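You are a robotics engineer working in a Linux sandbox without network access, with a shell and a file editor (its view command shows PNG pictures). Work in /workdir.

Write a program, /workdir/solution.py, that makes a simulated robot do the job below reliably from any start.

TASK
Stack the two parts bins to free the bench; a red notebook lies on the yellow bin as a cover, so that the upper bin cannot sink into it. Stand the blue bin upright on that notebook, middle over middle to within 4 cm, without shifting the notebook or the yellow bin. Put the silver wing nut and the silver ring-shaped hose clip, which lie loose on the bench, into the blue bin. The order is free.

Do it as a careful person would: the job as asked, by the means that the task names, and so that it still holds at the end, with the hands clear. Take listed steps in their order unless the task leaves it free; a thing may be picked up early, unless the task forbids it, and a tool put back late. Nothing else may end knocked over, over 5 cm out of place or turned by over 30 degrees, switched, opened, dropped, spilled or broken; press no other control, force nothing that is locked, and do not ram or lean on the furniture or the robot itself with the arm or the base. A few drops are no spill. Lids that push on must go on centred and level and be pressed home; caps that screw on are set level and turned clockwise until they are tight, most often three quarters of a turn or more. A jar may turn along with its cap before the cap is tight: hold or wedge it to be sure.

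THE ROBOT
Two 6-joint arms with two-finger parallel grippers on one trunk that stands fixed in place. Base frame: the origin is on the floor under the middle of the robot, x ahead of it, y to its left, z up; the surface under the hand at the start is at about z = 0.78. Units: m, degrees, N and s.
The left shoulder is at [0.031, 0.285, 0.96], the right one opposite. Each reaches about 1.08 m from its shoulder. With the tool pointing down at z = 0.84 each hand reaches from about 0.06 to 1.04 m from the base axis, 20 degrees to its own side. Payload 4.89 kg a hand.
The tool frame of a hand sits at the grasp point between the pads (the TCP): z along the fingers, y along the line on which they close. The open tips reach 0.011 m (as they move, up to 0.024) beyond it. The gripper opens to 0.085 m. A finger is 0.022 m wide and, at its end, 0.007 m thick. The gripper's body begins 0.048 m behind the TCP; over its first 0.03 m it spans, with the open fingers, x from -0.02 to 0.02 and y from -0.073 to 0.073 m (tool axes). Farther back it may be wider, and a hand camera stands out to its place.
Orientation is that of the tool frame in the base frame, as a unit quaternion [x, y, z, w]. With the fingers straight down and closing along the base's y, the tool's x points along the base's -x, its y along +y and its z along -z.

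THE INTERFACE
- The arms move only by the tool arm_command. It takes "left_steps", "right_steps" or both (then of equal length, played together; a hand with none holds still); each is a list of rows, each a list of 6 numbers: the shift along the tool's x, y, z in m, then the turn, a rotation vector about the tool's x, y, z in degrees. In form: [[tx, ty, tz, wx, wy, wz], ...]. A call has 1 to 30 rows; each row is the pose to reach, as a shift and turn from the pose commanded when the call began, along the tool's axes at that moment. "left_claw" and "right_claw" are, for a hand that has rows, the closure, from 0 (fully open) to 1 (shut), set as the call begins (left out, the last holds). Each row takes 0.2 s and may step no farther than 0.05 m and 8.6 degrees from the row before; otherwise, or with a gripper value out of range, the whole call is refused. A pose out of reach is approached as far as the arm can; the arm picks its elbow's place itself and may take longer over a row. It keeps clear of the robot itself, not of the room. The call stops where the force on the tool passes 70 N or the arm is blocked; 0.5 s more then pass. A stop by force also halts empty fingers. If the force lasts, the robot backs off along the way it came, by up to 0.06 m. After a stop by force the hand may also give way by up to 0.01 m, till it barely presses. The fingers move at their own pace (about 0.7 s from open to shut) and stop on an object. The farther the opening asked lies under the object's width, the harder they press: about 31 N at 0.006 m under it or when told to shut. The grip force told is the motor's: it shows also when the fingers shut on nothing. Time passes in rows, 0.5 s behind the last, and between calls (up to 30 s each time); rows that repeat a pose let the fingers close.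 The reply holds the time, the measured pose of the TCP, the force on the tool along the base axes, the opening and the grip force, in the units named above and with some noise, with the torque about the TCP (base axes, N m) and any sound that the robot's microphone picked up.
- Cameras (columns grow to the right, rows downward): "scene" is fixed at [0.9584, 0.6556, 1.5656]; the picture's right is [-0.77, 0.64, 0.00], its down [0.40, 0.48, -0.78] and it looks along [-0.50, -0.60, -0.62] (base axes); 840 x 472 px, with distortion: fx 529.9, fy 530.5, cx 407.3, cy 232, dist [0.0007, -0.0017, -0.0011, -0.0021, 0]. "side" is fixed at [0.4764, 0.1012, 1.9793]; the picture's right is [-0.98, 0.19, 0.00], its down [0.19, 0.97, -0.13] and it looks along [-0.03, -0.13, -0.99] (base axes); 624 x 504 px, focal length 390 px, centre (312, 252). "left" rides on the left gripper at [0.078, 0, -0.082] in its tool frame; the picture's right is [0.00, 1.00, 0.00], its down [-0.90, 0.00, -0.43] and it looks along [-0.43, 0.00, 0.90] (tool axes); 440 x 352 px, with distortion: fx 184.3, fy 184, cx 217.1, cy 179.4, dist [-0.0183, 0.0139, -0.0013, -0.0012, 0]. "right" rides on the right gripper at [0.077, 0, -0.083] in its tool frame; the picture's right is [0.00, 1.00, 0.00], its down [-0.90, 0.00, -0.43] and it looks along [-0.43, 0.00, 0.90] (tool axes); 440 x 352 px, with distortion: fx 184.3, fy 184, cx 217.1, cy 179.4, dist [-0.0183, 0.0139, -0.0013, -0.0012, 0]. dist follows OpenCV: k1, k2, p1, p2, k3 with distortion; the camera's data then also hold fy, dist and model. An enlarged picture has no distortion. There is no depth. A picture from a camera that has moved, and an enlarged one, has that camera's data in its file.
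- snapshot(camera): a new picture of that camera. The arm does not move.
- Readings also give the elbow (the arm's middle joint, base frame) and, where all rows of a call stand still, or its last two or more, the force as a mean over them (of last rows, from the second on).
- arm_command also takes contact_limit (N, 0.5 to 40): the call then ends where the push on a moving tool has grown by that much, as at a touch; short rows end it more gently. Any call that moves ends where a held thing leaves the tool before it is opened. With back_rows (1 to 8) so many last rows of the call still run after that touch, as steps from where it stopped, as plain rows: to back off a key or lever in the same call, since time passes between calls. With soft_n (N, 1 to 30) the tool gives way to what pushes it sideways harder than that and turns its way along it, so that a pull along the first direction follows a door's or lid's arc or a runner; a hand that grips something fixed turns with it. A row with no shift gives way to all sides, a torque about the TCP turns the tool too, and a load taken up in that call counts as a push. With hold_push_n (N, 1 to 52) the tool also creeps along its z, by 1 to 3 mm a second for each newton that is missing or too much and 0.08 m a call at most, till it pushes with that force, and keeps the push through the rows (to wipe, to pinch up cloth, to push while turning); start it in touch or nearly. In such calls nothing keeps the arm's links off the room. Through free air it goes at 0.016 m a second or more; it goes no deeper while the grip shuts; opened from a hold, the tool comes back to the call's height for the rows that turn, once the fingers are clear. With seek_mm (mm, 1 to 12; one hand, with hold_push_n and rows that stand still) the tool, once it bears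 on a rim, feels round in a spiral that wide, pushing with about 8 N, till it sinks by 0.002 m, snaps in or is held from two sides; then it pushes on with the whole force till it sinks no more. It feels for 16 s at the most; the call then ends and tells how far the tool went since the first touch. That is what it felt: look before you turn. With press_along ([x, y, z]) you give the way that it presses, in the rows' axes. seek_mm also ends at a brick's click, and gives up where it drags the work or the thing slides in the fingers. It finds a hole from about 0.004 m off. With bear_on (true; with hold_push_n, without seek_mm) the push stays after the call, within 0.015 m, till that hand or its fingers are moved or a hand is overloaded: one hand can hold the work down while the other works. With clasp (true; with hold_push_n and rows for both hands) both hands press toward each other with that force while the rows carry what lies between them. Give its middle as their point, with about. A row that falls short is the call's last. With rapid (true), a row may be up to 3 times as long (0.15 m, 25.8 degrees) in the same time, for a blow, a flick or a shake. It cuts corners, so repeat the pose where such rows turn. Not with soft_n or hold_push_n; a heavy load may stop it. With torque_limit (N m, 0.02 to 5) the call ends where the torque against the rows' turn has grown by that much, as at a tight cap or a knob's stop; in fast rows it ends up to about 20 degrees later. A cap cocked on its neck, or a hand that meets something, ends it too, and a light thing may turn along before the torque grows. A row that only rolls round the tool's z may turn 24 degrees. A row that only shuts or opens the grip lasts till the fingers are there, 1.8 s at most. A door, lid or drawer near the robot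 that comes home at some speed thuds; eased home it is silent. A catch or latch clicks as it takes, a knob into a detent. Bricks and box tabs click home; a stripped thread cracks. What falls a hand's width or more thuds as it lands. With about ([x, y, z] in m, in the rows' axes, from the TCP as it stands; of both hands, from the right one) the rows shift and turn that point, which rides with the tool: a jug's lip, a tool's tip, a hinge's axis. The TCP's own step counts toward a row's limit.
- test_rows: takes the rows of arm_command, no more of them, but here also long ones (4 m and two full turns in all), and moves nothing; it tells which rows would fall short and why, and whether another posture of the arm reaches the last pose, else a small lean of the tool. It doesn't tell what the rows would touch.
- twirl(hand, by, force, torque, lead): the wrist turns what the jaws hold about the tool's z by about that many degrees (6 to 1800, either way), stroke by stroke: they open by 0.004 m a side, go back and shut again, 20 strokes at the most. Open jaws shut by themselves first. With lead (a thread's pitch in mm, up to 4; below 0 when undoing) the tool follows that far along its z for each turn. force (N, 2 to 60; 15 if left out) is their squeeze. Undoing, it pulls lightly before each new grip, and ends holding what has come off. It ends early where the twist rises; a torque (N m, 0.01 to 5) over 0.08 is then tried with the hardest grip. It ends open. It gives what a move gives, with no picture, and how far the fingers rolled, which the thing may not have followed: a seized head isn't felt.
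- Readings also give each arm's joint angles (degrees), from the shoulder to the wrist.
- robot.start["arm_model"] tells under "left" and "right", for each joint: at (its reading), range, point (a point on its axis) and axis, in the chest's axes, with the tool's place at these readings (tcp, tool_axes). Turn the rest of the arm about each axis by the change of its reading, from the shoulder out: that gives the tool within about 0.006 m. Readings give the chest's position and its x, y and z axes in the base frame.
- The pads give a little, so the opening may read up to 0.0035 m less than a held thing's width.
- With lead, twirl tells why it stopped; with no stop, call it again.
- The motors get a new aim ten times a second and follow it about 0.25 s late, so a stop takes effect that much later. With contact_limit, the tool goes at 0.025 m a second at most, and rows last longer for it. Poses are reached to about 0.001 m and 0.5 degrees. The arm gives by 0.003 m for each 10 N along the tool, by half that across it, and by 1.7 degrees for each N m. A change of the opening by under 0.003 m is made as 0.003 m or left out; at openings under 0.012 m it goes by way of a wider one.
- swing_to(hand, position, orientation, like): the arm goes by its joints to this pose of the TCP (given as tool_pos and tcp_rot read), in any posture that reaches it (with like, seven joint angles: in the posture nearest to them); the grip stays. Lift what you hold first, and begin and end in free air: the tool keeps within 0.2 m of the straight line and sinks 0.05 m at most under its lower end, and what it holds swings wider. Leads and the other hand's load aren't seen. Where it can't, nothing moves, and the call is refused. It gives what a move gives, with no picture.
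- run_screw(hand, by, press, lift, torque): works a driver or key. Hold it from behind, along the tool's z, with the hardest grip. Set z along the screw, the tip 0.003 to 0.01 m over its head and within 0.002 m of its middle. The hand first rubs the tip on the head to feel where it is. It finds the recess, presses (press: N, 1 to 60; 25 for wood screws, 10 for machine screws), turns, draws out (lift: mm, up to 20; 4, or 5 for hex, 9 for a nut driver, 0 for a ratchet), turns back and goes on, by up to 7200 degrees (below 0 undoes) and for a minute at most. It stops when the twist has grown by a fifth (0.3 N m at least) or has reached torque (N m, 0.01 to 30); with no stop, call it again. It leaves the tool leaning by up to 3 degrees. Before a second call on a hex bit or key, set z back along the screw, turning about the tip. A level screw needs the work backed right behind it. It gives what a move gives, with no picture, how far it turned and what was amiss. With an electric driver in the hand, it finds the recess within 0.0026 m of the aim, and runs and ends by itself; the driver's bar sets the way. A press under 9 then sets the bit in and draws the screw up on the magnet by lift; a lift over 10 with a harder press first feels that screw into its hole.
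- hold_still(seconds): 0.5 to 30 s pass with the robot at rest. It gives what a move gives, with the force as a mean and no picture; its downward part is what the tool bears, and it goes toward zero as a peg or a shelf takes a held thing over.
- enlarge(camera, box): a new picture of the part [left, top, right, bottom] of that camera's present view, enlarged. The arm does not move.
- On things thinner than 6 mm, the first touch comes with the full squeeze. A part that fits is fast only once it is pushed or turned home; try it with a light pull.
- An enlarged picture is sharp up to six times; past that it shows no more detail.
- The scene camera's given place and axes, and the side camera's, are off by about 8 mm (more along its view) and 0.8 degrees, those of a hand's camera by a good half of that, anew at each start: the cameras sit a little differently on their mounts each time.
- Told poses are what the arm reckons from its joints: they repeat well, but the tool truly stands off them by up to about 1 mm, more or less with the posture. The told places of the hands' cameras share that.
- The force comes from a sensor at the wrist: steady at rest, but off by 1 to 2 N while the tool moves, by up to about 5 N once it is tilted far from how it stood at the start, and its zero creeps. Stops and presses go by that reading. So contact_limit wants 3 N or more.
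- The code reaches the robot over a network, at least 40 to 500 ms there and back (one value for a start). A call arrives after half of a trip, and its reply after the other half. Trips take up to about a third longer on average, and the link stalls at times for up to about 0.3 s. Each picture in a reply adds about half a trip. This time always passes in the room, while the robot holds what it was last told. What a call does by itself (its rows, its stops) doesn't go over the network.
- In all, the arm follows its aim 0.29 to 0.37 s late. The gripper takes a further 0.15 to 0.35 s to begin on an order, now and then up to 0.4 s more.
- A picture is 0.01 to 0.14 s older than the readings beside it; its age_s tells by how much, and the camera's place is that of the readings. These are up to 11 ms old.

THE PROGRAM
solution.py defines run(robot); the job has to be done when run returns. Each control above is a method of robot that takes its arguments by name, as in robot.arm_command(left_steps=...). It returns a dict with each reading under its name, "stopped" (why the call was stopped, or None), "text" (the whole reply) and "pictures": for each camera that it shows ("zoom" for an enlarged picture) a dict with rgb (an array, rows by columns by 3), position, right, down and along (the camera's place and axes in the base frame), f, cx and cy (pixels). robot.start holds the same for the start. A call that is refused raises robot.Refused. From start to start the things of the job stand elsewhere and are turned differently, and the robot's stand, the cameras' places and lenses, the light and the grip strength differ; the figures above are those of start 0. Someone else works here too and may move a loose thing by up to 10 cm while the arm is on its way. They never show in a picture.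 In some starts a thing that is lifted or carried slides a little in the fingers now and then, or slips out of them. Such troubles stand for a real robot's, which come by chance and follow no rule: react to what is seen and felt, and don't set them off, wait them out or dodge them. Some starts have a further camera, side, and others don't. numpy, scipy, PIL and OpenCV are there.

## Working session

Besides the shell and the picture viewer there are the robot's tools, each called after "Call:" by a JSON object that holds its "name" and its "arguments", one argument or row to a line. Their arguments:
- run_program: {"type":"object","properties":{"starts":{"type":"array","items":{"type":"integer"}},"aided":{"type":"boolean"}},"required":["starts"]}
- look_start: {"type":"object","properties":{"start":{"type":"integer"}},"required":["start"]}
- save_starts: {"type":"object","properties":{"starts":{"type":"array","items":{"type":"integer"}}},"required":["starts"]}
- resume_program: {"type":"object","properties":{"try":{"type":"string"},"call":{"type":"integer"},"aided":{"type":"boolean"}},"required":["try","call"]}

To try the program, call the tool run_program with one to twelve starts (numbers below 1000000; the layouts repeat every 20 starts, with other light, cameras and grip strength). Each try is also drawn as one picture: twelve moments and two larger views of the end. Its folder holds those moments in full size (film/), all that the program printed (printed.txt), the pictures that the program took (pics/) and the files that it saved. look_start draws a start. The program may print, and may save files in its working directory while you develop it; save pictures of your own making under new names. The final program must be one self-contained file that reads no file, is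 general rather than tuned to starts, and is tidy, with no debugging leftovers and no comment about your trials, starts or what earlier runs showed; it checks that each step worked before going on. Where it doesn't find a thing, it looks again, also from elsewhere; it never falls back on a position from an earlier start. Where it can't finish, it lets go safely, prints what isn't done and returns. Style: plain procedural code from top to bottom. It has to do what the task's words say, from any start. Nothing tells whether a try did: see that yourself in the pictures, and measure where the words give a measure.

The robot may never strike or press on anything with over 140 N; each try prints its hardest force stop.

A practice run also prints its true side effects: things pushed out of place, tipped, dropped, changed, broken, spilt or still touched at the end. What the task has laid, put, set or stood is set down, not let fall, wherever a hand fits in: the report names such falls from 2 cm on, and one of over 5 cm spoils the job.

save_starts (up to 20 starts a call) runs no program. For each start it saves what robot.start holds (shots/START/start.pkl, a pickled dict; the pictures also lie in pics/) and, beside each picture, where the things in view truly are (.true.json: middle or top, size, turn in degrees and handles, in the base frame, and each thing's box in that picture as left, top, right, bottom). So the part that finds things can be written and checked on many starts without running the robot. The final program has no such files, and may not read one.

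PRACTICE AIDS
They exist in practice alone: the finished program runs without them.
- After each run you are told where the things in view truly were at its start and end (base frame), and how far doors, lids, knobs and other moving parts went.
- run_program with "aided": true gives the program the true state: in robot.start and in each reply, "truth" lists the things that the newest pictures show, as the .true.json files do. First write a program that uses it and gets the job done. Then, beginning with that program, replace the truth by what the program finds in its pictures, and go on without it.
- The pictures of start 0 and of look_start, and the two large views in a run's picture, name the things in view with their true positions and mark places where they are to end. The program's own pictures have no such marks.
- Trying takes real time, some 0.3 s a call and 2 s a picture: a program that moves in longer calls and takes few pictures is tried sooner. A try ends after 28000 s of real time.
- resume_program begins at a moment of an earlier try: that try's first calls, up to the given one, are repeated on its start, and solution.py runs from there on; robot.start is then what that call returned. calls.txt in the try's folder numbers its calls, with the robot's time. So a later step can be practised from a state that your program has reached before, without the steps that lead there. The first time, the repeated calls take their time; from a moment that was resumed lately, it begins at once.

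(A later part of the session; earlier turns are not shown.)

```bash
cd /workdir && cat dev/p3_parts.py
```

```text
# ---------------------------------------------------------------- finding the wing nut and the hose clip

def nut_pieces():
    """The wing nut as convex pieces with a shade each; its wings spread along x."""
    lens = np.vstack([disc(1, 0), disc(0.7, 1), disc(0.7, -1)])[:, [0, 2, 1]] * [0.0095, 0.001, 0.0036]
    wing = Rotation.from_euler("y", -49, degrees=True).apply(lens) + [0.0115, 0, 0.0117]
    foot, top = disc(0.0074, 0), disc(0.0061, 0.0087)
    hub = [(np.vstack([foot, top]), 85), (top, 160), (foot, 160), (disc(0.0038, 0.009), 0), (disc(0.0038, -0.0003), 0)]
    return hub + [(wing, 105), (wing * [-1, 1, 1], 105)]


def band_pieces():
    """The hose clip's band as convex pieces with a shade each."""
    rims = np.stack([disc(0.0205, z, 32) for z in (0.001, 0.0105)], 1)
    return [(np.vstack([rims[k - 1], rims[k]]), 90) for k in range(32)]


def tipped(pieces, angle, z=0.0):
    """The pieces turned about x, with their lowest point at z."""
    turn = Rotation.from_euler("x", angle, degrees=True)
    pieces = [(turn.apply(points - 0.005 * UP), shade) for points, shade in pieces]
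    lowest = min(points[:, 2].min() for points, _ in pieces)
    return [(points + (z - lowest) * UP, shade) for points, shade in pieces]


# The ways a part can lie.  For a grip whose closing line is GRIP_ANGLES off the part's x, "costs" tell how poor it is
# and "openings" how wide the fingers come down; a sound grip closes to within "widths", with its tips at "tips".
GRIP_ANGLES = (0, 10, 30, 50, 60, 90)
UPRIGHT_NUT = {"name": "wing nut", "pieces": nut_pieces(), "yaws": range(0, 180, 15), "size": 0.024,
               "widths": (0.011, 0.0145), "tips": 0.0015,
               "costs": (6, 7, 10, 6, 2.5, 0), "openings": (0.058, 0.058, 0.056, 0.048, 0.04, 0.034)}
INVERTED_NUT = dict(UPRIGHT_NUT, pieces=tipped(nut_pieces(), 180))
FALLEN_NUT = {"name": "wing nut", "pieces": tipped(nut_pieces(), 114), "yaws": range(0, 360, 15), "size": 0.024,
              "widths": (0.014, 0.02), "tips": -0.0005,
              "costs": (8, 9, 10, 6, 3, 0), "openings": (0.058, 0.058, 0.058, 0.055, 0.05, 0.044)}
SIDELONG_NUT = dict(FALLEN_NUT, pieces=tipped(nut_pieces(), 90), tips=0.0005)
FLAT_CLIP = {"name": "hose clip", "pieces": band_pieces(), "yaws": (0,), "size": 0.028,
             "widths": (0.038, 0.045), "tips": 0.0015,
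             "costs": (0, 0.2, 0.8, 3, 6, 3), "openings": (0.066, 0.066, 0.066, 0.072, 0.076, 0.074)}
STANDING_CLIP = {"name": "hose clip", "pieces": tipped(band_pieces(), 90, 0.005), "yaws": range(0, 180, 10), "size": 0.045,
                 "widths": (0.038, 0.052), "tips": 0.003,
                 "costs": (0, 1.5, 7, 10, 10, 8), "openings": (0.072, 0.072, 0.072, 0.066, 0.06, 0.04)}
LIES = (UPRIGHT_NUT, FALLEN_NUT, SIDELONG_NUT, INVERTED_NUT, FLAT_CLIP, STANDING_CLIP)
FAINT, LIKELY, SURE = 0.3, 0.37, 0.43


def edge_field(image, faint):
    """Edges as vectors at twice their angle, so that both polarities count alike; those above `faint` are about 1 long."""
    light = cv2.GaussianBlur(np.log(image + 20), (0, 0), 0.7)
    dx, dy = (cv2.Sobel(light, -1, *order, scale=1 / 8) for order in ((1, 0), (0, 1)))
    xx, yy, xy = (part if part.ndim == 2 else part.mean(2) for part in (dx * dx, dy * dy, dx * dy))
    return cv2.GaussianBlur(cv2.merge([xx - yy, 2 * xy]) / (xx + yy + faint ** 2)[..., None], (0, 0), 0.7)


def close_up(pic, point, scale, half):
    """The edges that a camera in the picture's place would see if aimed at the point, at `scale` pixels to the metre."""
    distance = np.linalg.norm(point - pic["position"])
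    along = (point - pic["position"]) / distance
    right = np.cross(pic["axes"][1], along)
    right /= np.linalg.norm(right)
    size = int(half * scale)
    view = {"position": pic["position"], "axes": np.array([right, np.cross(along, right), along]),
            "focal": scale * distance, "centre": np.array([size, size]), "scale": scale}
    flat = np.dstack(np.meshgrid(*[np.arange(-size, size + 1) / view["focal"]] * 2))
    pixels = np.float32(project(pic, pic["position"] + flat @ view["axes"][:2] + along))
    blur = 0.4 * np.sqrt(max((pic["focal"][0] / view["focal"]) ** 2 - 1, 0.01))
    image = cv2.remap(cv2.GaussianBlur(pic["image"], (0, 0), blur), pixels, None, cv2.INTER_CUBIC,
                      borderMode=cv2.BORDER_REPLICATE).clip(0, 255)
    view["edges"] = edge_field(image, 0.03) * cv2.remap(pic["clear"], pixels, None, cv2.INTER_LINEAR)[..., None]
    view["energy"] = (view["edges"] ** 2).sum(2)
    view["colour"] = np.ptp(image, axis=2) / (image.max(2) + 10)
    return view


def draw(view, pieces, place, size):
    """The model as the view would show it, in a square of that half size round the view's middle."""
    canvas = np.full((6 * size + 3, 6 * size + 3), 255, np.uint8)
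    points = placed(np.vstack([points for points, _ in pieces]), place)
    ends = np.cumsum([len(points) for points, _ in pieces])[:-1]
    pixels = np.split((project(view, points) - view["centre"] + size) * 3 + 1, ends)
    depths = [part.mean() for part in np.split(points @ view["axes"][2], ends)]
    for k in np.argsort(depths)[::-1]:
        paint(canvas, pixels[k], pieces[k][1])
    return np.float32(cv2.resize(canvas, (2 * size + 1,) * 2, interpolation=cv2.INTER_AREA))


def match(view, lie, point, yaw):
    """Where in the view a part with that yaw fits best, scored by the correlation of its edges with the view's."""
    size = int(lie["size"] * view["scale"])
    drawn = draw(view, lie["pieces"], np.r_[point, yaw], size)
    edges = edge_field(drawn, 0.04)
    margin = (2 * int(0.003 * view["scale"]) + 1,) * 2
    near = cv2.dilate(np.float32(drawn < 250), cv2.getStructuringElement(cv2.MORPH_ELLIPSE, margin))
    own = (edges ** 2).sum()
    energy = cv2.matchTemplate(view["energy"], near, cv2.TM_CCORR).clip(0)
    scores = cv2.matchTemplate(view["edges"], edges, cv2.TM_CCORR) / np.sqrt(own * (energy + 0.1 * own))
    _, score, _, corner = cv2.minMaxLoc(scores)
    return {"lie": lie, "place": np.r_[on_plane(view, np.add(corner, size), point[2]), yaw], "score": score}


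def best_of(parts):
    return max(parts, key=lambda part: part["score"], default=None)


def screw_yaw(view, centre):
    """The direction of the hose clip's screw: its housing is the spot outside the band that has the most edges."""
    housing = block(np.linspace(-0.007, 0.007, 8), (-0.0225, -0.024, -0.0255), (0.011,))
    return max(range(0, 360, 5),
               key=lambda yaw: sample(view["energy"], project(view, placed(housing, np.r_[centre, yaw]))).sum())


def refine(pic, part, reach):
    """The part as a fine fit finds it within reach of where it is thought to lie."""
    lie, centre = part["lie"], part["place"][:3]
    view = close_up(pic, centre, 2200, lie["size"] + reach)
    if lie is FLAT_CLIP:
        part = match(view, lie, centre, 0)
        part["place"][3] = screw_yaw(view, part["place"][:3])
        return part
    for step in (8, 4, 2):
        part = best_of(match(view, lie, centre, part["place"][3] + turn) for turn in (-step, 0, step))
    return part


def vetted(pic, part):
    """The part with a score that also asks for both of its ends to show, for plain ground round it, and for no colour."""
    lie, place = part["lie"], part["place"]
    view = close_up(pic, place[:3], 2200, lie["size"] + 0.007)
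    drawn = draw(view, lie["pieces"], place, view["centre"][0])
    edges = edge_field(drawn, 0.04)
    own, met = (edges ** 2).sum(2), (edges * view["edges"]).sum(2)
    lengthwise = project(view, place[:3] + 0.01 * unit(place[3])) - view["centre"]
    along = np.argwhere(own > 0.02)[:, ::-1] @ lengthwise
    ends = min(met[own > 0.02][end].sum() / own[own > 0.02][end].sum()
               for end in (along < np.quantile(along, 0.27), along > np.quantile(along, 0.73)))
    around = np.abs(ndimage.distance_transform_edt(drawn > 250) / view["scale"] - 0.008) < 0.004
    clutter = np.sqrt(view["energy"][around]).mean() - np.linalg.norm(view["edges"][around].mean(0))
    colour = view["colour"][drawn < 200].mean() - view["colour"][around].mean()
    return dict(part, score=0.8 * part["score"] + 0.2 * ends - 0.3 * clutter - max(0, colour - 0.15))


def fit_parts(pic, point, reach, lies):
    """The parts of these lies that may be within reach of the point: a rough search, then a fine fit of what is promising.

    Seen edge on, a standing clip looks like any straight edge, so it counts only where its ring is seen open.
    """
    parts = []
    for lie in lies:
        view = close_up(pic, point, 1000, lie["size"] + reach)
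        rough = best_of(match(view, lie, point, yaw) for yaw in lie["yaws"]
                        if lie is not STANDING_CLIP or abs(view["axes"][2] @ unit(yaw + 90)) > 0.33)
        if rough and rough["score"] > 0.35:
            parts.append(vetted(pic, refine(pic, rough, 0.003)))
    return parts


def busy_spots(pic, level):
    """The points of that level where the picture has edges of many directions close together."""
    edges = edge_field(pic["image"], 0.05) * pic["clear"][..., None]
    middle = on_plane(pic, np.array(pic["clear"].shape[::-1]) / 2, level)
    scale = pic["focal"][0] / np.linalg.norm(middle - pic["position"])
    busy = (cv2.GaussianBlur(np.linalg.norm(edges, axis=2), (0, 0), 0.005 * scale)
            - np.linalg.norm(cv2.GaussianBlur(edges, (0, 0), 0.005 * scale), axis=2))
    inner = ndimage.minimum_filter(np.ones(busy.shape), 2 * int(0.02 * scale) + 1, mode="constant")
    peaks = zip(*np.nonzero((busy == ndimage.maximum_filter(busy, 2 * int(0.012 * scale) + 1)) & (inner * busy > 0.06)))
    return [at_height(on_plane(pic, peak[::-1], level + 0.008), level)
            for peak in sorted(peaks, key=lambda peak: -busy[peak])[:16]]


def distinct(parts):
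    """The parts from the best down, without those that lie on a better one."""
    kept = []
    for part in sorted(parts, key=lambda part: -part["score"]):
        if all(apart(part["place"], other["place"]) > 0.03 for other in kept):
            kept.append(part)
    return kept
```

```bash
cd /workdir && cat dev/p4_job.py; cat dev/shim.py; cat dev/sum.sh dev/logs.sh
```

```text
# ---------------------------------------------------------------- looking

def snapshot(robot, hand):
    readings.update(robot.snapshot(camera=hand))
    return prepare(hand, readings["pictures"][hand])


def zoom(robot, hand, point, half):
    """An enlarged picture that reaches about so far to either side of the point."""
    camera = remounted(mounts[hand]["views"][-1], mounts[hand]["change"])
    position, turn = tool_pose(hand)
    point = turn.inv().apply(point - position)
    size = np.array(camera["clear"].shape[::-1])
    span = size * np.clip(half * camera["focal"][0] / np.linalg.norm(point - camera["position"]) / size[0], 1 / 12, 0.45)
    middle = np.clip(project(camera, point), span, size - span)
    readings.update(robot.enlarge(camera=hand, box=[int(edge) for edge in np.r_[middle - span, middle + span]]))
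    return prepare(hand, readings["pictures"]["zoom"])


def look(robot, hand, target, height, yaw=0):
    """A picture of the target with the hand at that height, leaning as far as the arm's reach asks for."""
    for pitch in range(0, -50, -5):
        turn = attitude(yaw, pitch)
        sight, mount = turn.apply([-0.16, 0, 1]), turn.apply(CAMERA_PLACE)
        point = target - mount + sight * (height + mount[2] - target[2]) / sight[2]
        if in_reach(hand, point, turn):
            break
    travel(robot, hand, point, (yaw, pitch), OPEN)
    return snapshot(robot, hand)


def survey(robot, spot):
    """Look over the bench from one viewpoint after another till `spot` finds its thing."""
    for hand, x, y, height, yaw in (("right", 0.62, -0.25, 1.28, 0), ("right", 0.62, -0.45, 1.22, 25),
                                    ("left", 0.62, 0.1, 1.25, -25), ("right", 0.6, -0.15, 1.2, -25),
                                    ("left", 0.62, 0.4, 1.28, 0)):
        place = spot(look(robot, hand, np.array([x, y, BENCH + 0.1]), height, yaw))
        if place is not None:
            return place
    return None


def find_notebook(robot):
    rough = survey(robot, spot_notebook)
    if rough is None:
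        return None
    for hand in SIDE:
        place = spot_notebook(look(robot, hand, rough[:3], 1.16))
        if place is not None:
            return place
    return rough


def find_bin_on_bench(robot):
    rough = survey(robot, spot_bin)
    if rough is None:
        return None
    hand = "left" if rough[1] > 0.1 else "right"
    yaw = wrap(rough[3] + 90, neutral_yaw(hand, rough[:3]), 180)
    place = spot_bin(look(robot, hand, at_height(rough, BENCH + BIN_HEIGHT), 1.17, yaw), BENCH, [rough])
    return rough if place is None else place


def find_bin_on_notebook(robot, book, expected):
    for hand in SIDE:
        place = spot_bin(look(robot, hand, at_height(book, STACK_TOP), 1.2), BOOK_TOP, [expected])
        if place is not None:
            return place
    return None


# ---------------------------------------------------------------- stacking the bins

def yellow_box(book):
    return on_level(book, BENCH), BIN_HALF + 0.006, BOOK_TOP + 0.004


def plan_bin_grip(place, book):
    """The hand that takes the bin by a side wall, its grip point and yaw in the bin's frame, and the bin's goal."""
    plans = []
    surface = hand_surface(WALL_OPENING)
    for hand in SIDE:
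        for wall in (1, -1):
            grip = WALL_GRIP * [wall, 1, 1]
            for yaw in (90, -90):
                for turn in wrap(book[3] - place[3], 0, 180) + np.array([-180, 0, 180]):
                    goal = np.r_[book[:3], place[3] + turn]
                    first, last = placed(grip, place), placed(grip, goal)
                    first_yaw = wrap(place[3] + yaw, neutral_yaw(hand, first))
                    ends = ((first, first_yaw), (last, first_yaw + turn))
                    if not all(abs(angle - neutral_yaw(hand, point)) < WRIST_RANGE
                               and in_reach(hand, at_height(point, last[2] + BIN_SAG), attitude(angle))
                               for point, angle in ends):
                        continue
                    gap = clearance(hand, first, attitude(first_yaw), surface, [yellow_box(book)])
                    facing = wall * unit(place[3]) @ [1, -0.5 * SIDE[hand], 0]
                    cost = abs(turn) / 60 + facing + abs(first_yaw) / 180 + apart(first, ARM_BASE[hand]) * 4
                    if gap > 0.005:
                        plans.append((cost + max(0, 0.03 - gap) * 100, hand, grip, yaw, goal))
    return min(plans, key=lambda plan: plan[0])[1:] if plans else None


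def hover_over_wall(robot, hand, seen, grip, yaw):
    """Bring the open fingers over the bin's wall and check from close by where it stands; gives that place."""
    if not travel(robot, hand, placed(grip, seen) + 0.092 * UP, (seen[3] + yaw, 0), WALL_OPENING):
        return None
    place = follow_bin(snapshot(robot, hand), seen, sorted(np.arange(-0.09, 0.1, 0.015), key=abs))
    if place is None or apart(seen, place) > 0.02:
        return None
    return place if move(robot, hand, placed(grip, place) + 0.075 * UP, (place[3] + yaw, 0)) else None


def move_bin(robot, hand, place, grip, yaw, goal):
    """Take the bin by its wall and stand it at the goal; tells whether the hand got there.

    It is carried high enough to clear the notebook even if it sags in the fingers.  If it hangs out of balance or
    slides to the finger tips while it is being lifted, it is stood down again at once.
    """
    start, end = placed(grip, place), placed(grip, goal)
    unloaded = felt_torque(robot, hand)
    if not (move(robot, hand, start, (place[3] + yaw, 0), contact_limit=5) and 0.0015 < set_fingers(robot, hand, 0) < 0.006):
        let_go(robot, hand, max(0, WALL_OPENING - grip_width(hand)))
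        return False
    width, height = grip_width(hand), end[2] + BIN_SAG
    middle = tool_pose(hand)[1].inv().apply(at_height(place, start[2]) - start)
    lifted = (rise(robot, hand, start[2] + 0.02, step=0.015) and abs(felt_torque(robot, hand) - unloaded) < 0.3
              and rise(robot, hand, height, step=0.02) and abs(grip_width(hand) - width) < 0.0015)
    arrived = lifted and move(robot, hand, at_height(end, height), (goal[3] + yaw, 0), step=0.035, pivot=middle)
    if lifted and not arrived and holds_something(robot, hand):
        move(robot, hand, at_height(start, height), (place[3] + yaw, 0), step=0.03, pivot=middle)
    if grip_width(hand) > 0.0015:
        put_down(robot, hand, 0.035)
    rise(robot, hand)
    return apart(tool_pose(hand)[0], end) < 0.08


def stack_bins(robot, book, expected=None):
    """Stand the blue bin on the notebook, unless it is there as expected; gives its place once it is seen to be right."""
    for _ in range(ATTEMPTS):
        place = None if expected is None else find_bin_on_notebook(robot, book, expected)
        if place is not None and apart(place, book) < 0.025:
            return place
        if place is None:
            expected, place = None, find_bin_on_bench(robot)
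        plan = None if place is None else plan_bin_grip(place, book)
        if plan is None:
            return None
        hand, grip, yaw, goal = plan
        place = hover_over_wall(robot, hand, place, grip, yaw)
        if place is not None and move_bin(robot, hand, place, grip, yaw, goal):
            expected = goal
    return None


# ---------------------------------------------------------------- putting the parts in

def stack_boxes(book, stack):
    return [yellow_box(book), (stack, BIN_HALF + 0.003, STACK_TOP)]


def lies_of(name):
    return [lie for lie in LIES if lie["name"] == name]


def look_closer(robot, hand, name, point, reach):
    """The named part as an enlarged picture shows it within reach of the point, if it does."""
    part = best_of(fit_parts(zoom(robot, hand, point, reach + 0.045), point, reach, lies_of(name)))
    return part if part and part["score"] > LIKELY else None


def scan_bench(robot, hand, middle, stack):
    """All that looks like a part round that point, on the open strip of the bench that the stack stands on."""
    look(robot, hand, middle, 1.14)
    corners = placed(block((-0.068, 0.068), (-0.11, 0.11), (BENCH - BOOK_TOP, BIN_HEIGHT)), stack)
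    parts = []
    for offset in block((-0.095, 0.095), (-0.125, 0.125), (0,)):
        pic = hide(zoom(robot, hand, middle + offset, 0.165), [corners])
        parts += [part for point in busy_spots(pic, BENCH) if abs(point[0] - stack[0]) < 0.21
                  for part in fit_parts(pic, point, 0.026, LIES)]
    return distinct(parts)


def scan_bin(robot, hand, stack):
    """All that looks like a part on the floor of the blue bin."""
    floor = placed([0, 0, BIN_FLOOR], stack)
    look(robot, hand, floor, 1.14)
    parts = []
    for along in (-0.055, 0.055):
        pic = zoom(robot, hand, floor + along * unit(stack[3] + 90), 0.105)
        parts += [part for point in busy_spots(pic, floor[2]) for part in fit_parts(pic, point, 0.026, LIES)]
    return distinct(part for part in parts if np.all(np.abs(local(part["place"][:3], stack)[:2]) < BIN_HALF))


def find_part(robot, name, stack, known):
    """Search the bench all round the stack, and the bin; other parts that turn up on the way are noted in `known`."""
    doubtful = []
    for offset in ((0, 0.32), None, (-0.12, 0.12), (0.12, 0.48), (0.15, 0.15), (-0.12, 0.52), (0, -0.32), (-0.1, -0.1),
                   (0, 0.75)):
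        hand = "right" if offset and offset[1] < 0 else "left"
        if offset is None:
            suspects = scan_bin(robot, hand, stack)
        else:
            suspects = scan_bench(robot, hand, at_height(stack[:2] + offset, BENCH), stack)
            known.update((part["lie"]["name"], part) for part in reversed(suspects) if part["score"] > SURE)
        for suspect in [part for part in suspects if part["lie"]["name"] == name and part["score"] > FAINT][:3]:
            part = look_closer(robot, hand, name, suspect["place"][:3], 0.012)
            if part and (part["score"] > SURE or offset is None):
                return part
            doubtful += [part] if part else []
    return best_of(doubtful)


def grasp_point(part, angles, short):
    """Where the TCP goes for the closed pads to cover the part's middle, or to stay that far short of it."""
    along = attitude(*angles).apply(UP)
    lean = np.hypot(along[0], along[1])
    tips = part["place"][:3] + (0.01 * lean - short) * unit(heading(along)) + (part["lie"]["tips"] + 0.011 * lean) * UP
    return tips - finger_reach(part["lie"]["widths"][0]) * along


def plan_grasp(hand, part, stack, boxes, bad_yaws):
    """The attitude, opening and shortfall of the best grip that keeps the hand clear of the boxes and off those yaws.

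    The hand also keeps, where it can, out of the crowded back of the bench.
    """
    lie, place, plans = part["lie"], part["place"], []
    back = max(place[0] + 0.03, stack[0] + 0.1)
    for short in (0, 0.005, 0.01, 0.015):
        for angle in range(0, 360, 10):
            yaw = wrap(place[3] + angle + 90)
            if wrist_twist(hand, place[:3], yaw) > WRIST_RANGE - 15 or any(abs(wrap(yaw - bad)) < 25 for bad in bad_yaws):
                continue
            poorness, opening = (np.interp(abs(wrap(angle, 0, 180)), GRIP_ANGLES, lie[key]) for key in ("costs", "openings"))
            surface = hand_surface(opening)
            for pitch in range(-35, 36, 5) if short == 0 else (-35, 35):
                turn, point = attitude(yaw, pitch), grasp_point(part, (yaw, pitch), short)
                along = turn.apply(UP)
                above = point - 0.13 * along
                gap = min(clearance(hand, end, turn, surface, boxes) for end in (point, above))
                if gap > 0.002 and in_reach(hand, at_height(above, TRAVEL_HEIGHT), turn):
                    awkward = abs(pitch) / 15 + abs(yaw) / 120 + max(0, -along[0]) * 6
                    tight = max(0, 0.02 - gap) * 300 + max(0, 0.007 - gap) * 3000
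                    crowded = max(0, (turn.apply(surface) + point)[:, 0].max() - back) * 40
                    plans.append((poorness + awkward + tight + crowded + 2000 * short, (yaw, pitch), opening, short))
    return min(plans)[1:] if plans else None


def track_part(robot, hand, part):
    """The part as the hand sees it from close by, if it still lies there."""
    part = refine(zoom(robot, hand, part["place"][:3], 0.06), part, 0.012)
    return dict(part, near=True) if part["score"] > FAINT else None


def hover_over_part(robot, hand, part, angles, opening, short):
    above = grasp_point(part, angles, short) - 0.13 * attitude(*angles).apply(UP)
    return track_part(robot, hand, part) if travel(robot, hand, above, angles, opening) else None


def pick_part(robot, hand, part, angles, opening, short):
    """Close the fingers on the part, checking once more on the way down where it lies; tells whether they hold it."""
    along = attitude(*angles).apply(UP)
    if move(robot, hand, grasp_point(part, angles, short) - 0.05 * along, angles, contact_limit=6):
        part = track_part(robot, hand, part)
        if part and move(robot, hand, grasp_point(part, angles, short) - 0.025 * along, angles, contact_limit=6):
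            point = grasp_point(part, angles, short)
            move(robot, hand, point, angles, contact_limit=5)
            if np.linalg.norm(tool_pose(hand)[0] - point) < 0.004 and holds_something(robot, hand):
                return True
            set_fingers(robot, hand, opening)
    back_off(robot, hand, 0.08)
    return False


def outward(hand, stack):
    return unit(wrap(stack[3], 90 * SIDE[hand], 180))


def draw_aside(robot, hand, stack, distance):
    """Move the hand straight away from the stack's long middle line, till it is that far from it."""
    position, away = tool_pose(hand)[0], outward(hand, stack)
    missing = distance - (position - stack[:3]) @ away
    return missing < 0.005 or move(robot, hand, position + missing * away, step=0.025)


def carry_part(robot, hand, stack, spot):
    """Bring the held part over the spot in the bin; it stays low over the bench till it is beside the stack."""
    width = grip_width(hand)
    beside = spot + 0.2 * outward(hand, stack)
    yaw, neutral = wrap(stack[3] + 90, neutral_yaw(hand, spot)), neutral_yaw(hand, beside)
    turned = (np.clip(yaw, neutral - WRIST_RANGE, neutral + WRIST_RANGE), 0)
    return (back_off(robot, hand, 0.03, step=0.02) and draw_aside(robot, hand, stack, 0.2)
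            and move(robot, hand, at_height(beside, BENCH + 0.055), turned, step=0.03)
            and abs(grip_width(hand) - width) < 0.002
            and rise(robot, hand, TRAVEL_HEIGHT - 0.01, step=0.03)
            and move(robot, hand, at_height(spot, TRAVEL_HEIGHT - 0.01), (yaw, 0), step=0.035))


def lower_part(robot, hand, stack, spot):
    """Lower the held part between the bin's walls till it meets the floor."""
    across, angles = unit(stack[3]), (stack[3] + 90, 0)
    seen = follow_bin(snapshot(robot, hand), stack)
    if seen is not None:
        spot = spot + np.clip((placed(local(spot, stack), seen) - spot) @ across, -0.01, 0.01) * across
    for shift in (0, 0.004, -0.004):
        point = spot + shift * across
        if not move(robot, hand, at_height(point, STACK_TOP - 0.035), angles, step=0.03):
            return False
        move(robot, hand, point + 0.012 * UP, angles, contact_limit=4)
        if grip_width(hand) < 0.004:
            return False
        if tool_pose(hand)[0][2] < spot[2] + 0.048:
            return True
    return False


def put_in_bin(robot, name, book, stack, known):
    """Put the named part into the blue bin; tells whether it has been seen lying there.

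    A grip that fails is tried from another side.  A part that is only caught by an edge is drawn into the open along
    the bench and taken anew.
    """
    spot, failures, regrips = placed([0, SPOTS[name], BIN_FLOOR], stack), [], 0
    for _ in range(ATTEMPTS):
        part = known.get(name) or find_part(robot, name, stack, known)
        known.pop(name, None)
        if part is None or part["place"][2] > BENCH:
            return part is not None
        bad_yaws = [yaw for place, yaw in failures if apart(place, part["place"]) < 0.01]
        if len(bad_yaws) >= (4 if part["score"] > SURE else 1):
            return False
        hand = "left" if part["place"][1] > stack[1] - 0.03 else "right"
        others = [(other["place"], np.full(2, 0.022), BENCH + 0.02) for other in known.values()]
        plan = (plan_grasp(hand, part, stack, stack_boxes(book, stack) + others, bad_yaws)
                or plan_grasp(hand, part, stack, stack_boxes(book, stack), bad_yaws))
        if plan is None:
            return False
        seen = hover_over_part(robot, hand, part, *plan)
        if seen and "near" not in part and abs(wrap(seen["place"][3] - part["place"][3], 0, 180)) > 25:
            known[name] = seen
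            continue
        if not (seen and pick_part(robot, hand, seen, *plan)):
            failures.append((part["place"], plan[0][0]))
            continue
        least, most = part["lie"]["widths"]
        if regrips < 3 and (plan[2] > 0 or not least < grip_width(hand) < most):
            regrips += 1
            back_off(robot, hand, 0.002)
            draw_aside(robot, hand, stack, 0.18)
            let_go(robot, hand, 0.02)
        elif carry_part(robot, hand, stack, spot) and lower_part(robot, hand, stack, spot):
            let_go(robot, hand, 0.009)
            look(robot, hand, spot, 1.14)
            if look_closer(robot, hand, name, spot, 0.03):
                return True
        elif holds_something(robot, hand):
            if tool_pose(hand)[0][2] > BOOK_TOP:
                rise(robot, hand)
            draw_aside(robot, hand, stack, 0.2)
            put_down(robot, hand, 0.02)
    return False


# ---------------------------------------------------------------- the job

def do_job(robot, undone):
    for hand in SIDE:
        prepare(hand, robot.start["pictures"][hand])
    book = find_notebook(robot)
    stack = None if book is None else stack_bins(robot, book)
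    if stack is None:
        return
    known = {}
    for name in SPOTS:
        if put_in_bin(robot, name, book, stack, known):
            del undone[name]
    if stack_bins(robot, book, stack) is not None:
        del undone["blue bin"]


def run(robot):
    readings.update(robot.start)
    mounts.clear()
    undone = {"blue bin": "standing on the middle of the notebook", **{name: "lying in the blue bin" for name in SPOTS}}
    try:
        do_job(robot, undone)
    except robot.Refused as refusal:
        print("The robot refused a call:", refusal)
        for hand in SIDE:
            if readings[hand + "_finger_force"] > 10 and grip_width(hand) > 0.0015:
                put_down(robot, hand, 0.02)
    for hand in SIDE:
        park(robot, hand)
    for thing, state in undone.items():
        print(f"Not done: the {thing} has not been seen {state}.")
    if not undone:
        print("Done: the blue bin stands on the notebook, with the wing nut and the hose clip in it.")


# ================================================================ development shim
import pickle, time, builtins, traceback
_TXT = open('log.txt', 'w'); _LOG = []; _TRUTH = {}; _DEPTH = [0]; _STACK = []
np.set_printoptions(precision=4, suppress=True, linewidth=250)
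def _say(*a): builtins.print('%6.1f' % readings.get('t', 0), ' ' * _DEPTH[0], *a, file=_TXT, flush=True)
def _fmt(v):
    if isinstance(v, dict) and 'lie' in v:
        k = [i for i, l in enumerate(LIES) if l is v['lie']][0]
        t = _TRUTH.get(v['lie']['name']); e = ''
        if t: e = ' err %.1f' % (1000 * apart(np.array(t['centre']) + (0.0035 * unit(t['yaw'] + 90) if v['lie']['name'] == 'hose clip' else 0), v['place']))
        return '<%s%d %.2f %s%s>' % (v['lie']['name'][:4], k, v['score'], np.round(v['place'], 3), e)
    if isinstance(v, dict): return '{}'
    if isinstance(v, (list, tuple)): return '(' + ' '.join(_fmt(x) for x in v[:6]) + ')'
    if isinstance(v, (float, np.floating)): return '%.4g' % v
    if isinstance(v, (np.ndarray, str, bool, np.bool_, int)) or v is None: return str(v)
    return '.'
def _trace(name, pre=False):
    f = globals()[name]
    def g(*a, **k):
        if pre: _say('>', name, *[_fmt(x) for x in a[1:4]])
        _DEPTH[0] += 1; _STACK.append(name)
        try: r = f(*a, **k)
        finally: _DEPTH[0] -= 1; _STACK.pop()
        _say(name, '=', _fmt(r) if name != 'look' else (tool_pose(a[1])[0], readings[a[1] + '_joint angles']))
        return r
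    globals()[name] = g
for _n in 'find_notebook survey find_bin_on_notebook hover_over_wall move_bin find_part hover_over_part pick_part carry_part lower_part put_in_bin scan_bench scan_bin'.split(): _trace(_n, True)
for _n in 'spot_bin spot_notebook follow_bin plan_bin_grip plan_grasp look_closer set_fingers look felt_torque'.split(): _trace(_n)
_fit_parts = fit_parts
def fit_parts(pic, point, reach, lies):
    r = _fit_parts(pic, point, reach, lies)
    if _STACK[-1:] == ['look_closer']: _say('fits', _fmt(r))
    return r
_refine = refine
def refine(pic, part, reach):
    r = _refine(pic, part, reach)
    if _STACK[-1:] in (['pick_part'], ['hover_over_part']): _say('follow', _fmt(r))
    return r
_best_fit = best_fit
def best_fit(pic, field, faces, guesses):
    r = _best_fit(pic, field, faces, guesses)
    if r is not None:
        t = _TRUTH.get('notebook' if len(faces) == 1 else 'bin of washers')
        _say('outline score %.2f' % fit_outline(pic, field, faces, r)[1], 'err' if t else '', np.round(1000 * (r[:2] - t['centre'][:2]), 1) if t else '')
    return r
_move = move
def move(robot, hand, point, *a, **k):
    r = _move(robot, hand, point, *a, **k)
    if not r: _say('MOVE SHORT', hand, np.round(point, 4), tool_pose(hand)[0], (readings['stopped'] or 'no stop')[:90], 'w', grip_width(hand), 'g', readings[hand + '_finger_force'], 'F', readings[hand + '_force'], readings[hand + '_torque'])
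    return r
_prepare = prepare
def prepare(hand, raw):
    for t in readings.get('truth', []):
        o = _TRUTH.get(t['name'])
        if t['name'] in ('wing nut', 'hose clip', 'bin of washers', 'notebook') and o and (np.linalg.norm(np.subtract(o['centre'], t['centre'])) > 0.004 or abs(o['tilt'] - t['tilt']) > 3): _say('TRUTH', t['name'], t['centre'], t['yaw'], t['tilt'])
        _TRUTH[t['name']] = t
    _LOG.append(dict(tag='/'.join(_STACK), cam=raw, hand=hand, pos=readings[hand + '_tool_pos'], rot=readings[hand + '_tcp_rot'], w=grip_width(hand), truth=dict(_TRUTH), t=readings['t']))
    return _prepare(hand, raw)
_run = run
def run(robot):
    try: _run(robot)
    except Exception: _say(traceback.format_exc()); raise
    finally:
        _say('END', {h: np.round(m['change'] * 1000, 1) for h, m in mounts.items()}, 'cpu', time.process_time()); pickle.dump(_LOG, open('log.pkl', 'wb'))
#!/bin/bash
# compact event summary of runs
for d in /workdir/runs/$1*; do echo "== $(basename $d) $(grep -c '> pick_part' $d/log.txt) picks; $(head -c 60 $d/printed.txt | head -1)"; grep -E "TRUTH|= False|plan_grasp|= None|left the tool|no stop|Error|felt_t|MOVE SHORT right.*0.795" $d/log.txt | grep -v "look_closer = None" | sed -E -e 's/np.float64//g' -e 's/bin of washers/bin/' -e 's/ +/ /g' -e 's/stopped in row [0-9]+ \([a-z]+ hand\): //' -e 's/; the comm.* w / w /' -e 's/the force on the tool changed.* w /touch w /' -e 's/MOVE SHORT //' -e 's/ F \[.*//' -e 's/felt_torque =/tq/' -e 's/plan_grasp =/plan/' | cut -c1-110 | head -${2:-24} | paste -sd'|' ; done
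#!/bin/bash
# usage: logs.sh RUNPREFIX PATTERN
for d in /workdir/runs/$1*; do echo "== $(basename $d)"; grep -E "$2" $d/log.txt | sed -e 's/np.float64//g' -e 's/bin of washers/bin/' | cut -c1-${3:-170}; done
```

Call:
{"name": "run_program", "arguments": {
  "starts": [20,26],
  "aided": true
}}

```text
start 20: the program ran to its end; ended at 199 s after 97 calls; force stops 0; side effects: none; picture: runs/020_start20/film.png
truly, at the start (base frame, m): bin of washers middle [0.615, -0.291, 0.842], turned -125.0 degrees; notebook middle [0.63, 0.05, 0.911], turned -90.0 degrees; wing nut middle [0.493, 0.428, 0.79], turned -142.0 degrees; hose clip middle [0.555, 0.26, 0.786], turned -25.0 degrees
truly, at the end (base frame, m): bin of washers middle [0.63, 0.047, 0.98], turned -91.0 degrees; notebook middle [0.63, 0.05, 0.911], turned -90.0 degrees; wing nut middle [0.671, 0.046, 0.931], turned 178.0 degrees; hose clip middle [0.606, 0.046, 0.929], turned -82.0 degrees
truly, parts that move: clamp lever turns from 0 (shut) to 75 (open) degrees: 0 at the start, 0 to 0 on the way, 0 at the end; black star knob turns from 0 (shut) to 270 (open) degrees: 0 at the start, 0 to 0 on the way, 0 at the end; front hold-down finger turns from 0 (shut) to 80 (open) degrees: 0 at the start, 0 to 0 on the way, 0 at the end; brass thumb screw turns from 0 (shut) to 360 (open) degrees: 0 at the start, 0 to 0 on the way, 0 at the end; front probe tip slides from 0 (shut) to 4 (open) mm: 3.2 at the start, 3.2 to 3.2 on the way, 3.2 at the end
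Done: the blue bin stands on the notebook, with the wing nut and the hose clip in it.

start 26: the program ran to its end; ended at 182 s after 79 calls; force stops 0; side effects: none; picture: runs/020_start26/film.png
truly, at the start (base frame, m): bin of washers middle [0.649, -0.537, 0.842], turned -98.0 degrees; notebook middle [0.68, -0.05, 0.911], turned -90.0 degrees; wing nut middle [0.539, 0.094, 0.79], turned -100.0 degrees; hose clip middle [0.682, 0.342, 0.786], turned -139.0 degrees; bolt middle [0.579, -0.011, 0.793], turned 90.0 degrees; bolt middle [0.601, -0.011, 0.793], turned -90.0 degrees; bolt middle [0.623, -0.011, 0.793], turned -90.0 degrees; bolt middle [0.601, -0.071, 0.793], turned -90.0 degrees; bin of fixture bolts middle [0.68, -0.05, 0.842], turned -90.0 degrees; bolt middle [0.623, -0.071, 0.793], turned 90.0 degrees; bolt middle [0.688, -0.011, 0.793], turned -90.0 degrees; washer middle [0.579, -0.484, 0.785], turned -148.0 degrees; washer middle [0.556, -0.493, 0.785], turned 92.0 degrees
truly, at the end (base frame, m): bin of washers middle [0.681, -0.051, 0.98], turned -90.0 degrees; notebook middle [0.68, -0.05, 0.911], turned -90.0 degrees; wing nut middle [0.721, -0.052, 0.931], turned 0.0 degrees; hose clip middle [0.659, -0.051, 0.929], turned -100.0 degrees
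truly, parts that move: clamp lever turns from 0 (shut) to 75 (open) degrees: 0 at the start, 0 to 0 on the way, 0 at the end; front hold-down finger turns from 0 (shut) to 80 (open) degrees: 0 at the start, 0 to 0 on the way, 0 at the end; black star knob turns from 0 (shut) to 270 (open) degrees: 0 at the start, 0 to 0 on the way, 0 at the end; front probe tip slides from 0 (shut) to 4 (open) mm: 3.2 at the start, 3.2 to 3.2 on the way, 3.2 at the end; brass thumb screw turns from 0 (shut) to 360 (open) degrees: 0 at the start, 0 to 0 on the way, 0 at the end
Done: the blue bin stands on the notebook, with the wing nut and the hose clip in it.
```

```bash
cd /workdir && dev/sum.sh 020 40; cat runs/020_start26/log.txt | cut -c1-160 | head -120
```

```text
== 020_start20 3 picks; Done: the blue bin stands on the notebook, with the wing nut
 31.7 tq -0.01034| 40.1 tq 0.07794| 52.8 right [ 0.6165 -0.0246 0.795 ] [ 0.6167 -0.0245 1.0116] touch w 0.0028 g 30.6| 63.4 TRUTH bin [0.63, 0.047, 0.98] -91.0 0| 66.9 plan ((39 0) 0.034 0)| 104.0 TRUTH wing nut [0.672, 0.045, 1.072] 178.0 1| 115.1 TRUTH wing nut [0.671, 0.046, 0.931] 178.0 0| 115.1 plan ((70 0) 0.066 0)| 138.5 left [0.6137 0.2463 0.835 ] [0.5577 0.2639 0.8326] the held thing left the tool w 0.0296 g 1.4| 138.5 carry_part = False| 145.2 TRUTH hose clip [0.559, 0.262, 0.786] -35.0 0| 145.2 plan ((50 0) 0.066 0)| 182.1 TRUTH hose clip [0.605, 0.046, 1.07] -87.0 0| 192.6 TRUTH hose clip [0.606, 0.046, 0.929] -82.0 3
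== 020_start26 2 picks; Done: the blue bin stands on the notebook, with the wing nut
 38.8 tq -0.1181| 47.5 tq 0.08876| 61.4 right [ 0.6664 -0.1233 0.795 ] [ 0.6669 -0.1247 1.0099] touch w 0.0028 g 31.4| 72.3 TRUTH bin [0.681, -0.051, 0.98] -90.0 0| 75.9 plan ((-99 -15) 0.034 0)| 120.8 TRUTH wing nut [0.725, -0.052, 1.07] 0.0 16| 132.3 TRUTH wing nut [0.721, -0.052, 0.931] 0.0 0| 132.3 plan ((-45 0) 0.066 0)| 164.2 TRUTH hose clip [0.659, -0.051, 1.071] -99.0 1| 175.4 TRUTH hose clip [0.659, -0.051, 0.929] -100.0 3
   0.0  > find_notebook
   0.0   > survey .
   6.0    look = (array([ 0.6198, -0.2508,  1.2796]), [3.6, 14.6, 0.0, 52.8, 67.5, 90.0, 3.6])
   6.0     outline score 0.94 err [-1.1 -5.5]
   6.0    spot_notebook = [ 0.6789 -0.0515  0.918  90.0073]
   6.0   survey = [ 0.6789 -0.0515  0.918  90.0073]
  14.0   look = (array([ 0.683 , -0.051 ,  1.1605]), [28.0, 40.7, 0.0, 32.7, 77.8, 92.5, 28.0])
  14.0    outline score 0.96 err [ 0.2 -3.9]
  14.0   spot_notebook = [ 0.6802 -0.0499  0.918  90.2096]
  14.0  find_notebook = [ 0.6802 -0.0499  0.918  90.2096]
  14.0  > survey .
  22.0   look = (array([ 0.6196, -0.2513,  1.28  ]), [3.5, 14.6, 0.0, 52.8, 67.4, 90.0, 3.5])
  22.0    outline score 0.91 err [ 0.9 -1.7]
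  22.0   spot_bin = [  0.6499  -0.5387   0.78   262.1027]
  22.0  survey = [  0.6499  -0.5387   0.78   262.1027]
  26.5  look = (array([ 0.6714, -0.5404,  1.1704]), [-23.6, 16.1, 0.0, 67.5, 83.9, 90.0, -15.9])
  26.5   outline score 0.86 err [ 1.1 -0.7]
  26.5  spot_bin = [  0.6501  -0.5377   0.78   262.095 ]
  26.5  plan_bin_grip = (right [ 0.0735 -0.015   0.085 ] 90 [  0.6802  -0.0499   0.918  270.2096])
  26.5  > hover_over_wall right [  0.6501  -0.5377   0.78   262.095 ] [ 0.0735 -0.015   0.085 ]
  35.5    outline score 0.77 err [ 0.1 -1.2]
  35.5   follow_bin = [  0.6491  -0.5382   0.78   262.0799]
  37.4  hover_over_wall = [  0.6491  -0.5382   0.78   262.0799]
  37.4  > move_bin right [  0.6491  -0.5382   0.78   262.0799] [ 0.0735 -0.015   0.085 ]
  38.8   felt_torque = -0.1181
  44.7   set_fingers = 0.0028
  47.5   felt_torque = 0.08876
  61.4   MOVE SHORT right [ 0.6664 -0.1233  0.795 ] [ 0.6669 -0.1247  1.0099] stopped in row 4 (right hand): the force on the tool changed by as much as was ask
  63.2   set_fingers = 0.038
  65.0  move_bin = True
  65.0  > find_bin_on_notebook [ 0.6802 -0.0499  0.918  90.2096] [  0.6802  -0.0499   0.918  270.2096]
  72.3    TRUTH bin of washers [0.681, -0.051, 0.98] -90.0 0
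  72.3   look = (array([ 0.6925, -0.0499,  1.1993]), [28.4, 41.2, 0.0, 27.4, 77.2, 94.9, 28.0])
  72.3    outline score 0.87 err [ 1.2 -1.1]
  72.3   spot_bin = [  0.6822  -0.0521   0.918  269.9944]
  72.3  find_bin_on_notebook = [  0.6822  -0.0521   0.918  269.9944]
  72.3  > put_in_bin wing nut [ 0.6802 -0.0499  0.918  90.2096] [  0.6822  -0.0521   0.918  269.9944]
  72.3   > find_part wing nut [  0.6822  -0.0521   0.918  269.9944] {}
  72.3    > scan_bench left [0.6822 0.2679 0.78  ] [  0.6822  -0.0521   0.918  269.9944]
  75.9     look = (array([0.6889, 0.2682, 1.1389]), [1.6, 19.3, 0.0, 67.9, 87.5, 89.8, 1.4])
  75.9    scan_bench = (<wing0 0.61 [ 0.541  0.093  0.78  81.   ] err 2.1> <hose4 0.60 [  0.686   0.337   0.78  225.   ] err 3.0> <wing2 0.34 [  0.845   0.112  
  75.9     fits (<wing0 0.59 [ 0.541  0.093  0.78  81.   ] err 2.1> <wing1 0.24 [  0.537   0.091   0.78  296.   ] err 3.3> <wing3 0.27 [ 0.544  0.098  0.78  71.
  75.9    look_closer = <wing0 0.59 [ 0.541  0.093  0.78  81.   ] err 2.1>
  75.9   find_part = <wing0 0.59 [ 0.541  0.093  0.78  81.   ] err 2.1>
  75.9   plan_grasp = ((-99 -15) 0.034 0)
  75.9   > hover_over_part left <wing0 0.59 [ 0.541  0.093  0.78  81.   ] err 2.1> (-99 -15)
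  97.8    follow <wing0 0.64 [ 0.537  0.095  0.78  81.   ] err 2.5>
  97.8   hover_over_part = <wing0 0.64 [ 0.537  0.095  0.78  81.   ] err 2.5>
  97.8   > pick_part left <wing0 0.64 [ 0.537  0.095  0.78  81.   ] err 2.5> (-99 -15)
 102.2    follow <wing0 0.65 [ 0.538  0.095  0.78  81.   ] err 1.6>
 107.9    set_fingers = 0.0124
 107.9   pick_part = True
 107.9   > carry_part left [  0.6822  -0.0521   0.918  269.9944] [ 0.7242 -0.0521  0.922 ]
 120.8   carry_part = True
 120.8   > lower_part left [  0.6822  -0.0521   0.918  269.9944] [ 0.7242 -0.0521  0.922 ]
 120.8    TRUTH wing nut [0.725, -0.052, 1.07] 0.0 16
 120.8     outline score 0.88 err [ 1.9 -1.2]
 120.8    follow_bin = [  0.6829  -0.0522   0.918  269.887 ]
 126.2    MOVE SHORT left [ 0.7242 -0.0523  0.934 ] [ 0.7244 -0.0523  0.9503] stopped in row 3 (left hand): the force on the tool changed by as much as was aske
 126.2   lower_part = True
 127.9   set_fingers = 0.0216
 132.3    TRUTH wing nut [0.721, -0.052, 0.931] 0.0 0
 132.3   look = (array([ 0.716 , -0.0522,  1.1403]), [27.6, 41.8, 0.0, 35.3, 85.6, 94.7, 27.0])
 132.3    fits (<wing0 0.64 [ 0.722 -0.053  0.922  0.   ] err 0.9> <wing1 0.20 [  0.724  -0.048   0.922 139.   ] err 5.3> <wing2 0.23 [  0.721  -0.052   0.922 1
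 132.3   look_closer = <wing0 0.64 [ 0.722 -0.053  0.922  0.   ] err 0.9>
 132.3  put_in_bin = True
 132.3  > put_in_bin hose clip [ 0.6802 -0.0499  0.918  90.2096] [  0.6822  -0.0521   0.918  269.9944]
 132.3   plan_grasp = ((-45 0) 0.066 0)
 132.3   > hover_over_part left <hose4 0.60 [  0.686   0.337   0.78  225.   ] err 3.0> (-45 0)
 144.2    follow <hose4 0.64 [  0.684   0.338   0.78  225.   ] err 1.8>
 144.2   hover_over_part = <hose4 0.64 [  0.684   0.338   0.78  225.   ] err 1.8>
 144.2   > pick_part left <hose4 0.64 [  0.684   0.338   0.78  225.   ] err 1.8> (-45 0)
 148.5    follow <hose4 0.61 [  0.684   0.339   0.78  230.   ] err 1.0>
 155.0    set_fingers = 0.0416
 155.0   pick_part = True
 155.0   > carry_part left [  0.6822  -0.0521   0.918  269.9944] [ 0.6622 -0.0521  0.922 ]
 164.2   carry_part = True
 164.2   > lower_part left [  0.6822  -0.0521   0.918  269.9944] [ 0.6622 -0.0521  0.922 ]
 164.2    TRUTH hose clip [0.659, -0.051, 1.071] -99.0 1
 164.2     outline score 0.78 err [ 0.1 -1.2]
 164.2    follow_bin = [  0.6811  -0.0522   0.918  269.8929]
 169.8    MOVE SHORT left [ 0.6622 -0.0522  0.934 ] [ 0.6624 -0.0519  0.9463] stopped in row 3 (left hand): the force on the tool changed by as much as was aske
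 169.8   lower_part = True
 171.4   set_fingers = 0.0504
 175.4    TRUTH hose clip [0.659, -0.051, 0.929] -100.0 3
 175.4   look = (array([ 0.6735, -0.0523,  1.1405]), [28.3, 38.2, 0.0, 40.0, 82.4, 92.2, 28.5])
 175.4    fits (<hose4 0.73 [  0.664  -0.052   0.922 255.   ] err 1.6>)
 175.4   look_closer = <hose4 0.73 [  0.664  -0.052   0.922 255.   ] err 1.6>
 175.4  put_in_bin = True
 175.4  > find_bin_on_notebook [ 0.6802 -0.0499  0.918  90.2096] [  0.6822  -0.0521   0.918  269.9944]
 177.3   look = (array([ 0.6923, -0.0498,  1.1994]), [28.3, 41.2, 0.0, 27.4, 77.1, 94.8, 28.0])
 177.3    outline score 0.85 err [ 1.3 -1.3]
 177.3   spot_bin = [  0.6823  -0.0523   0.918  269.9719]
 177.3  find_bin_on_notebook = [  0.6823  -0.0523   0.918  269.9719]
 182.3  END {'left': array([-1.6,  3.6, -0.9,  0.5, -0.6, -3.7]), 'right': array([2.2, 2.3, 3.4, 0.3, 0.4, 1.8])} cpu 15.06406407
```

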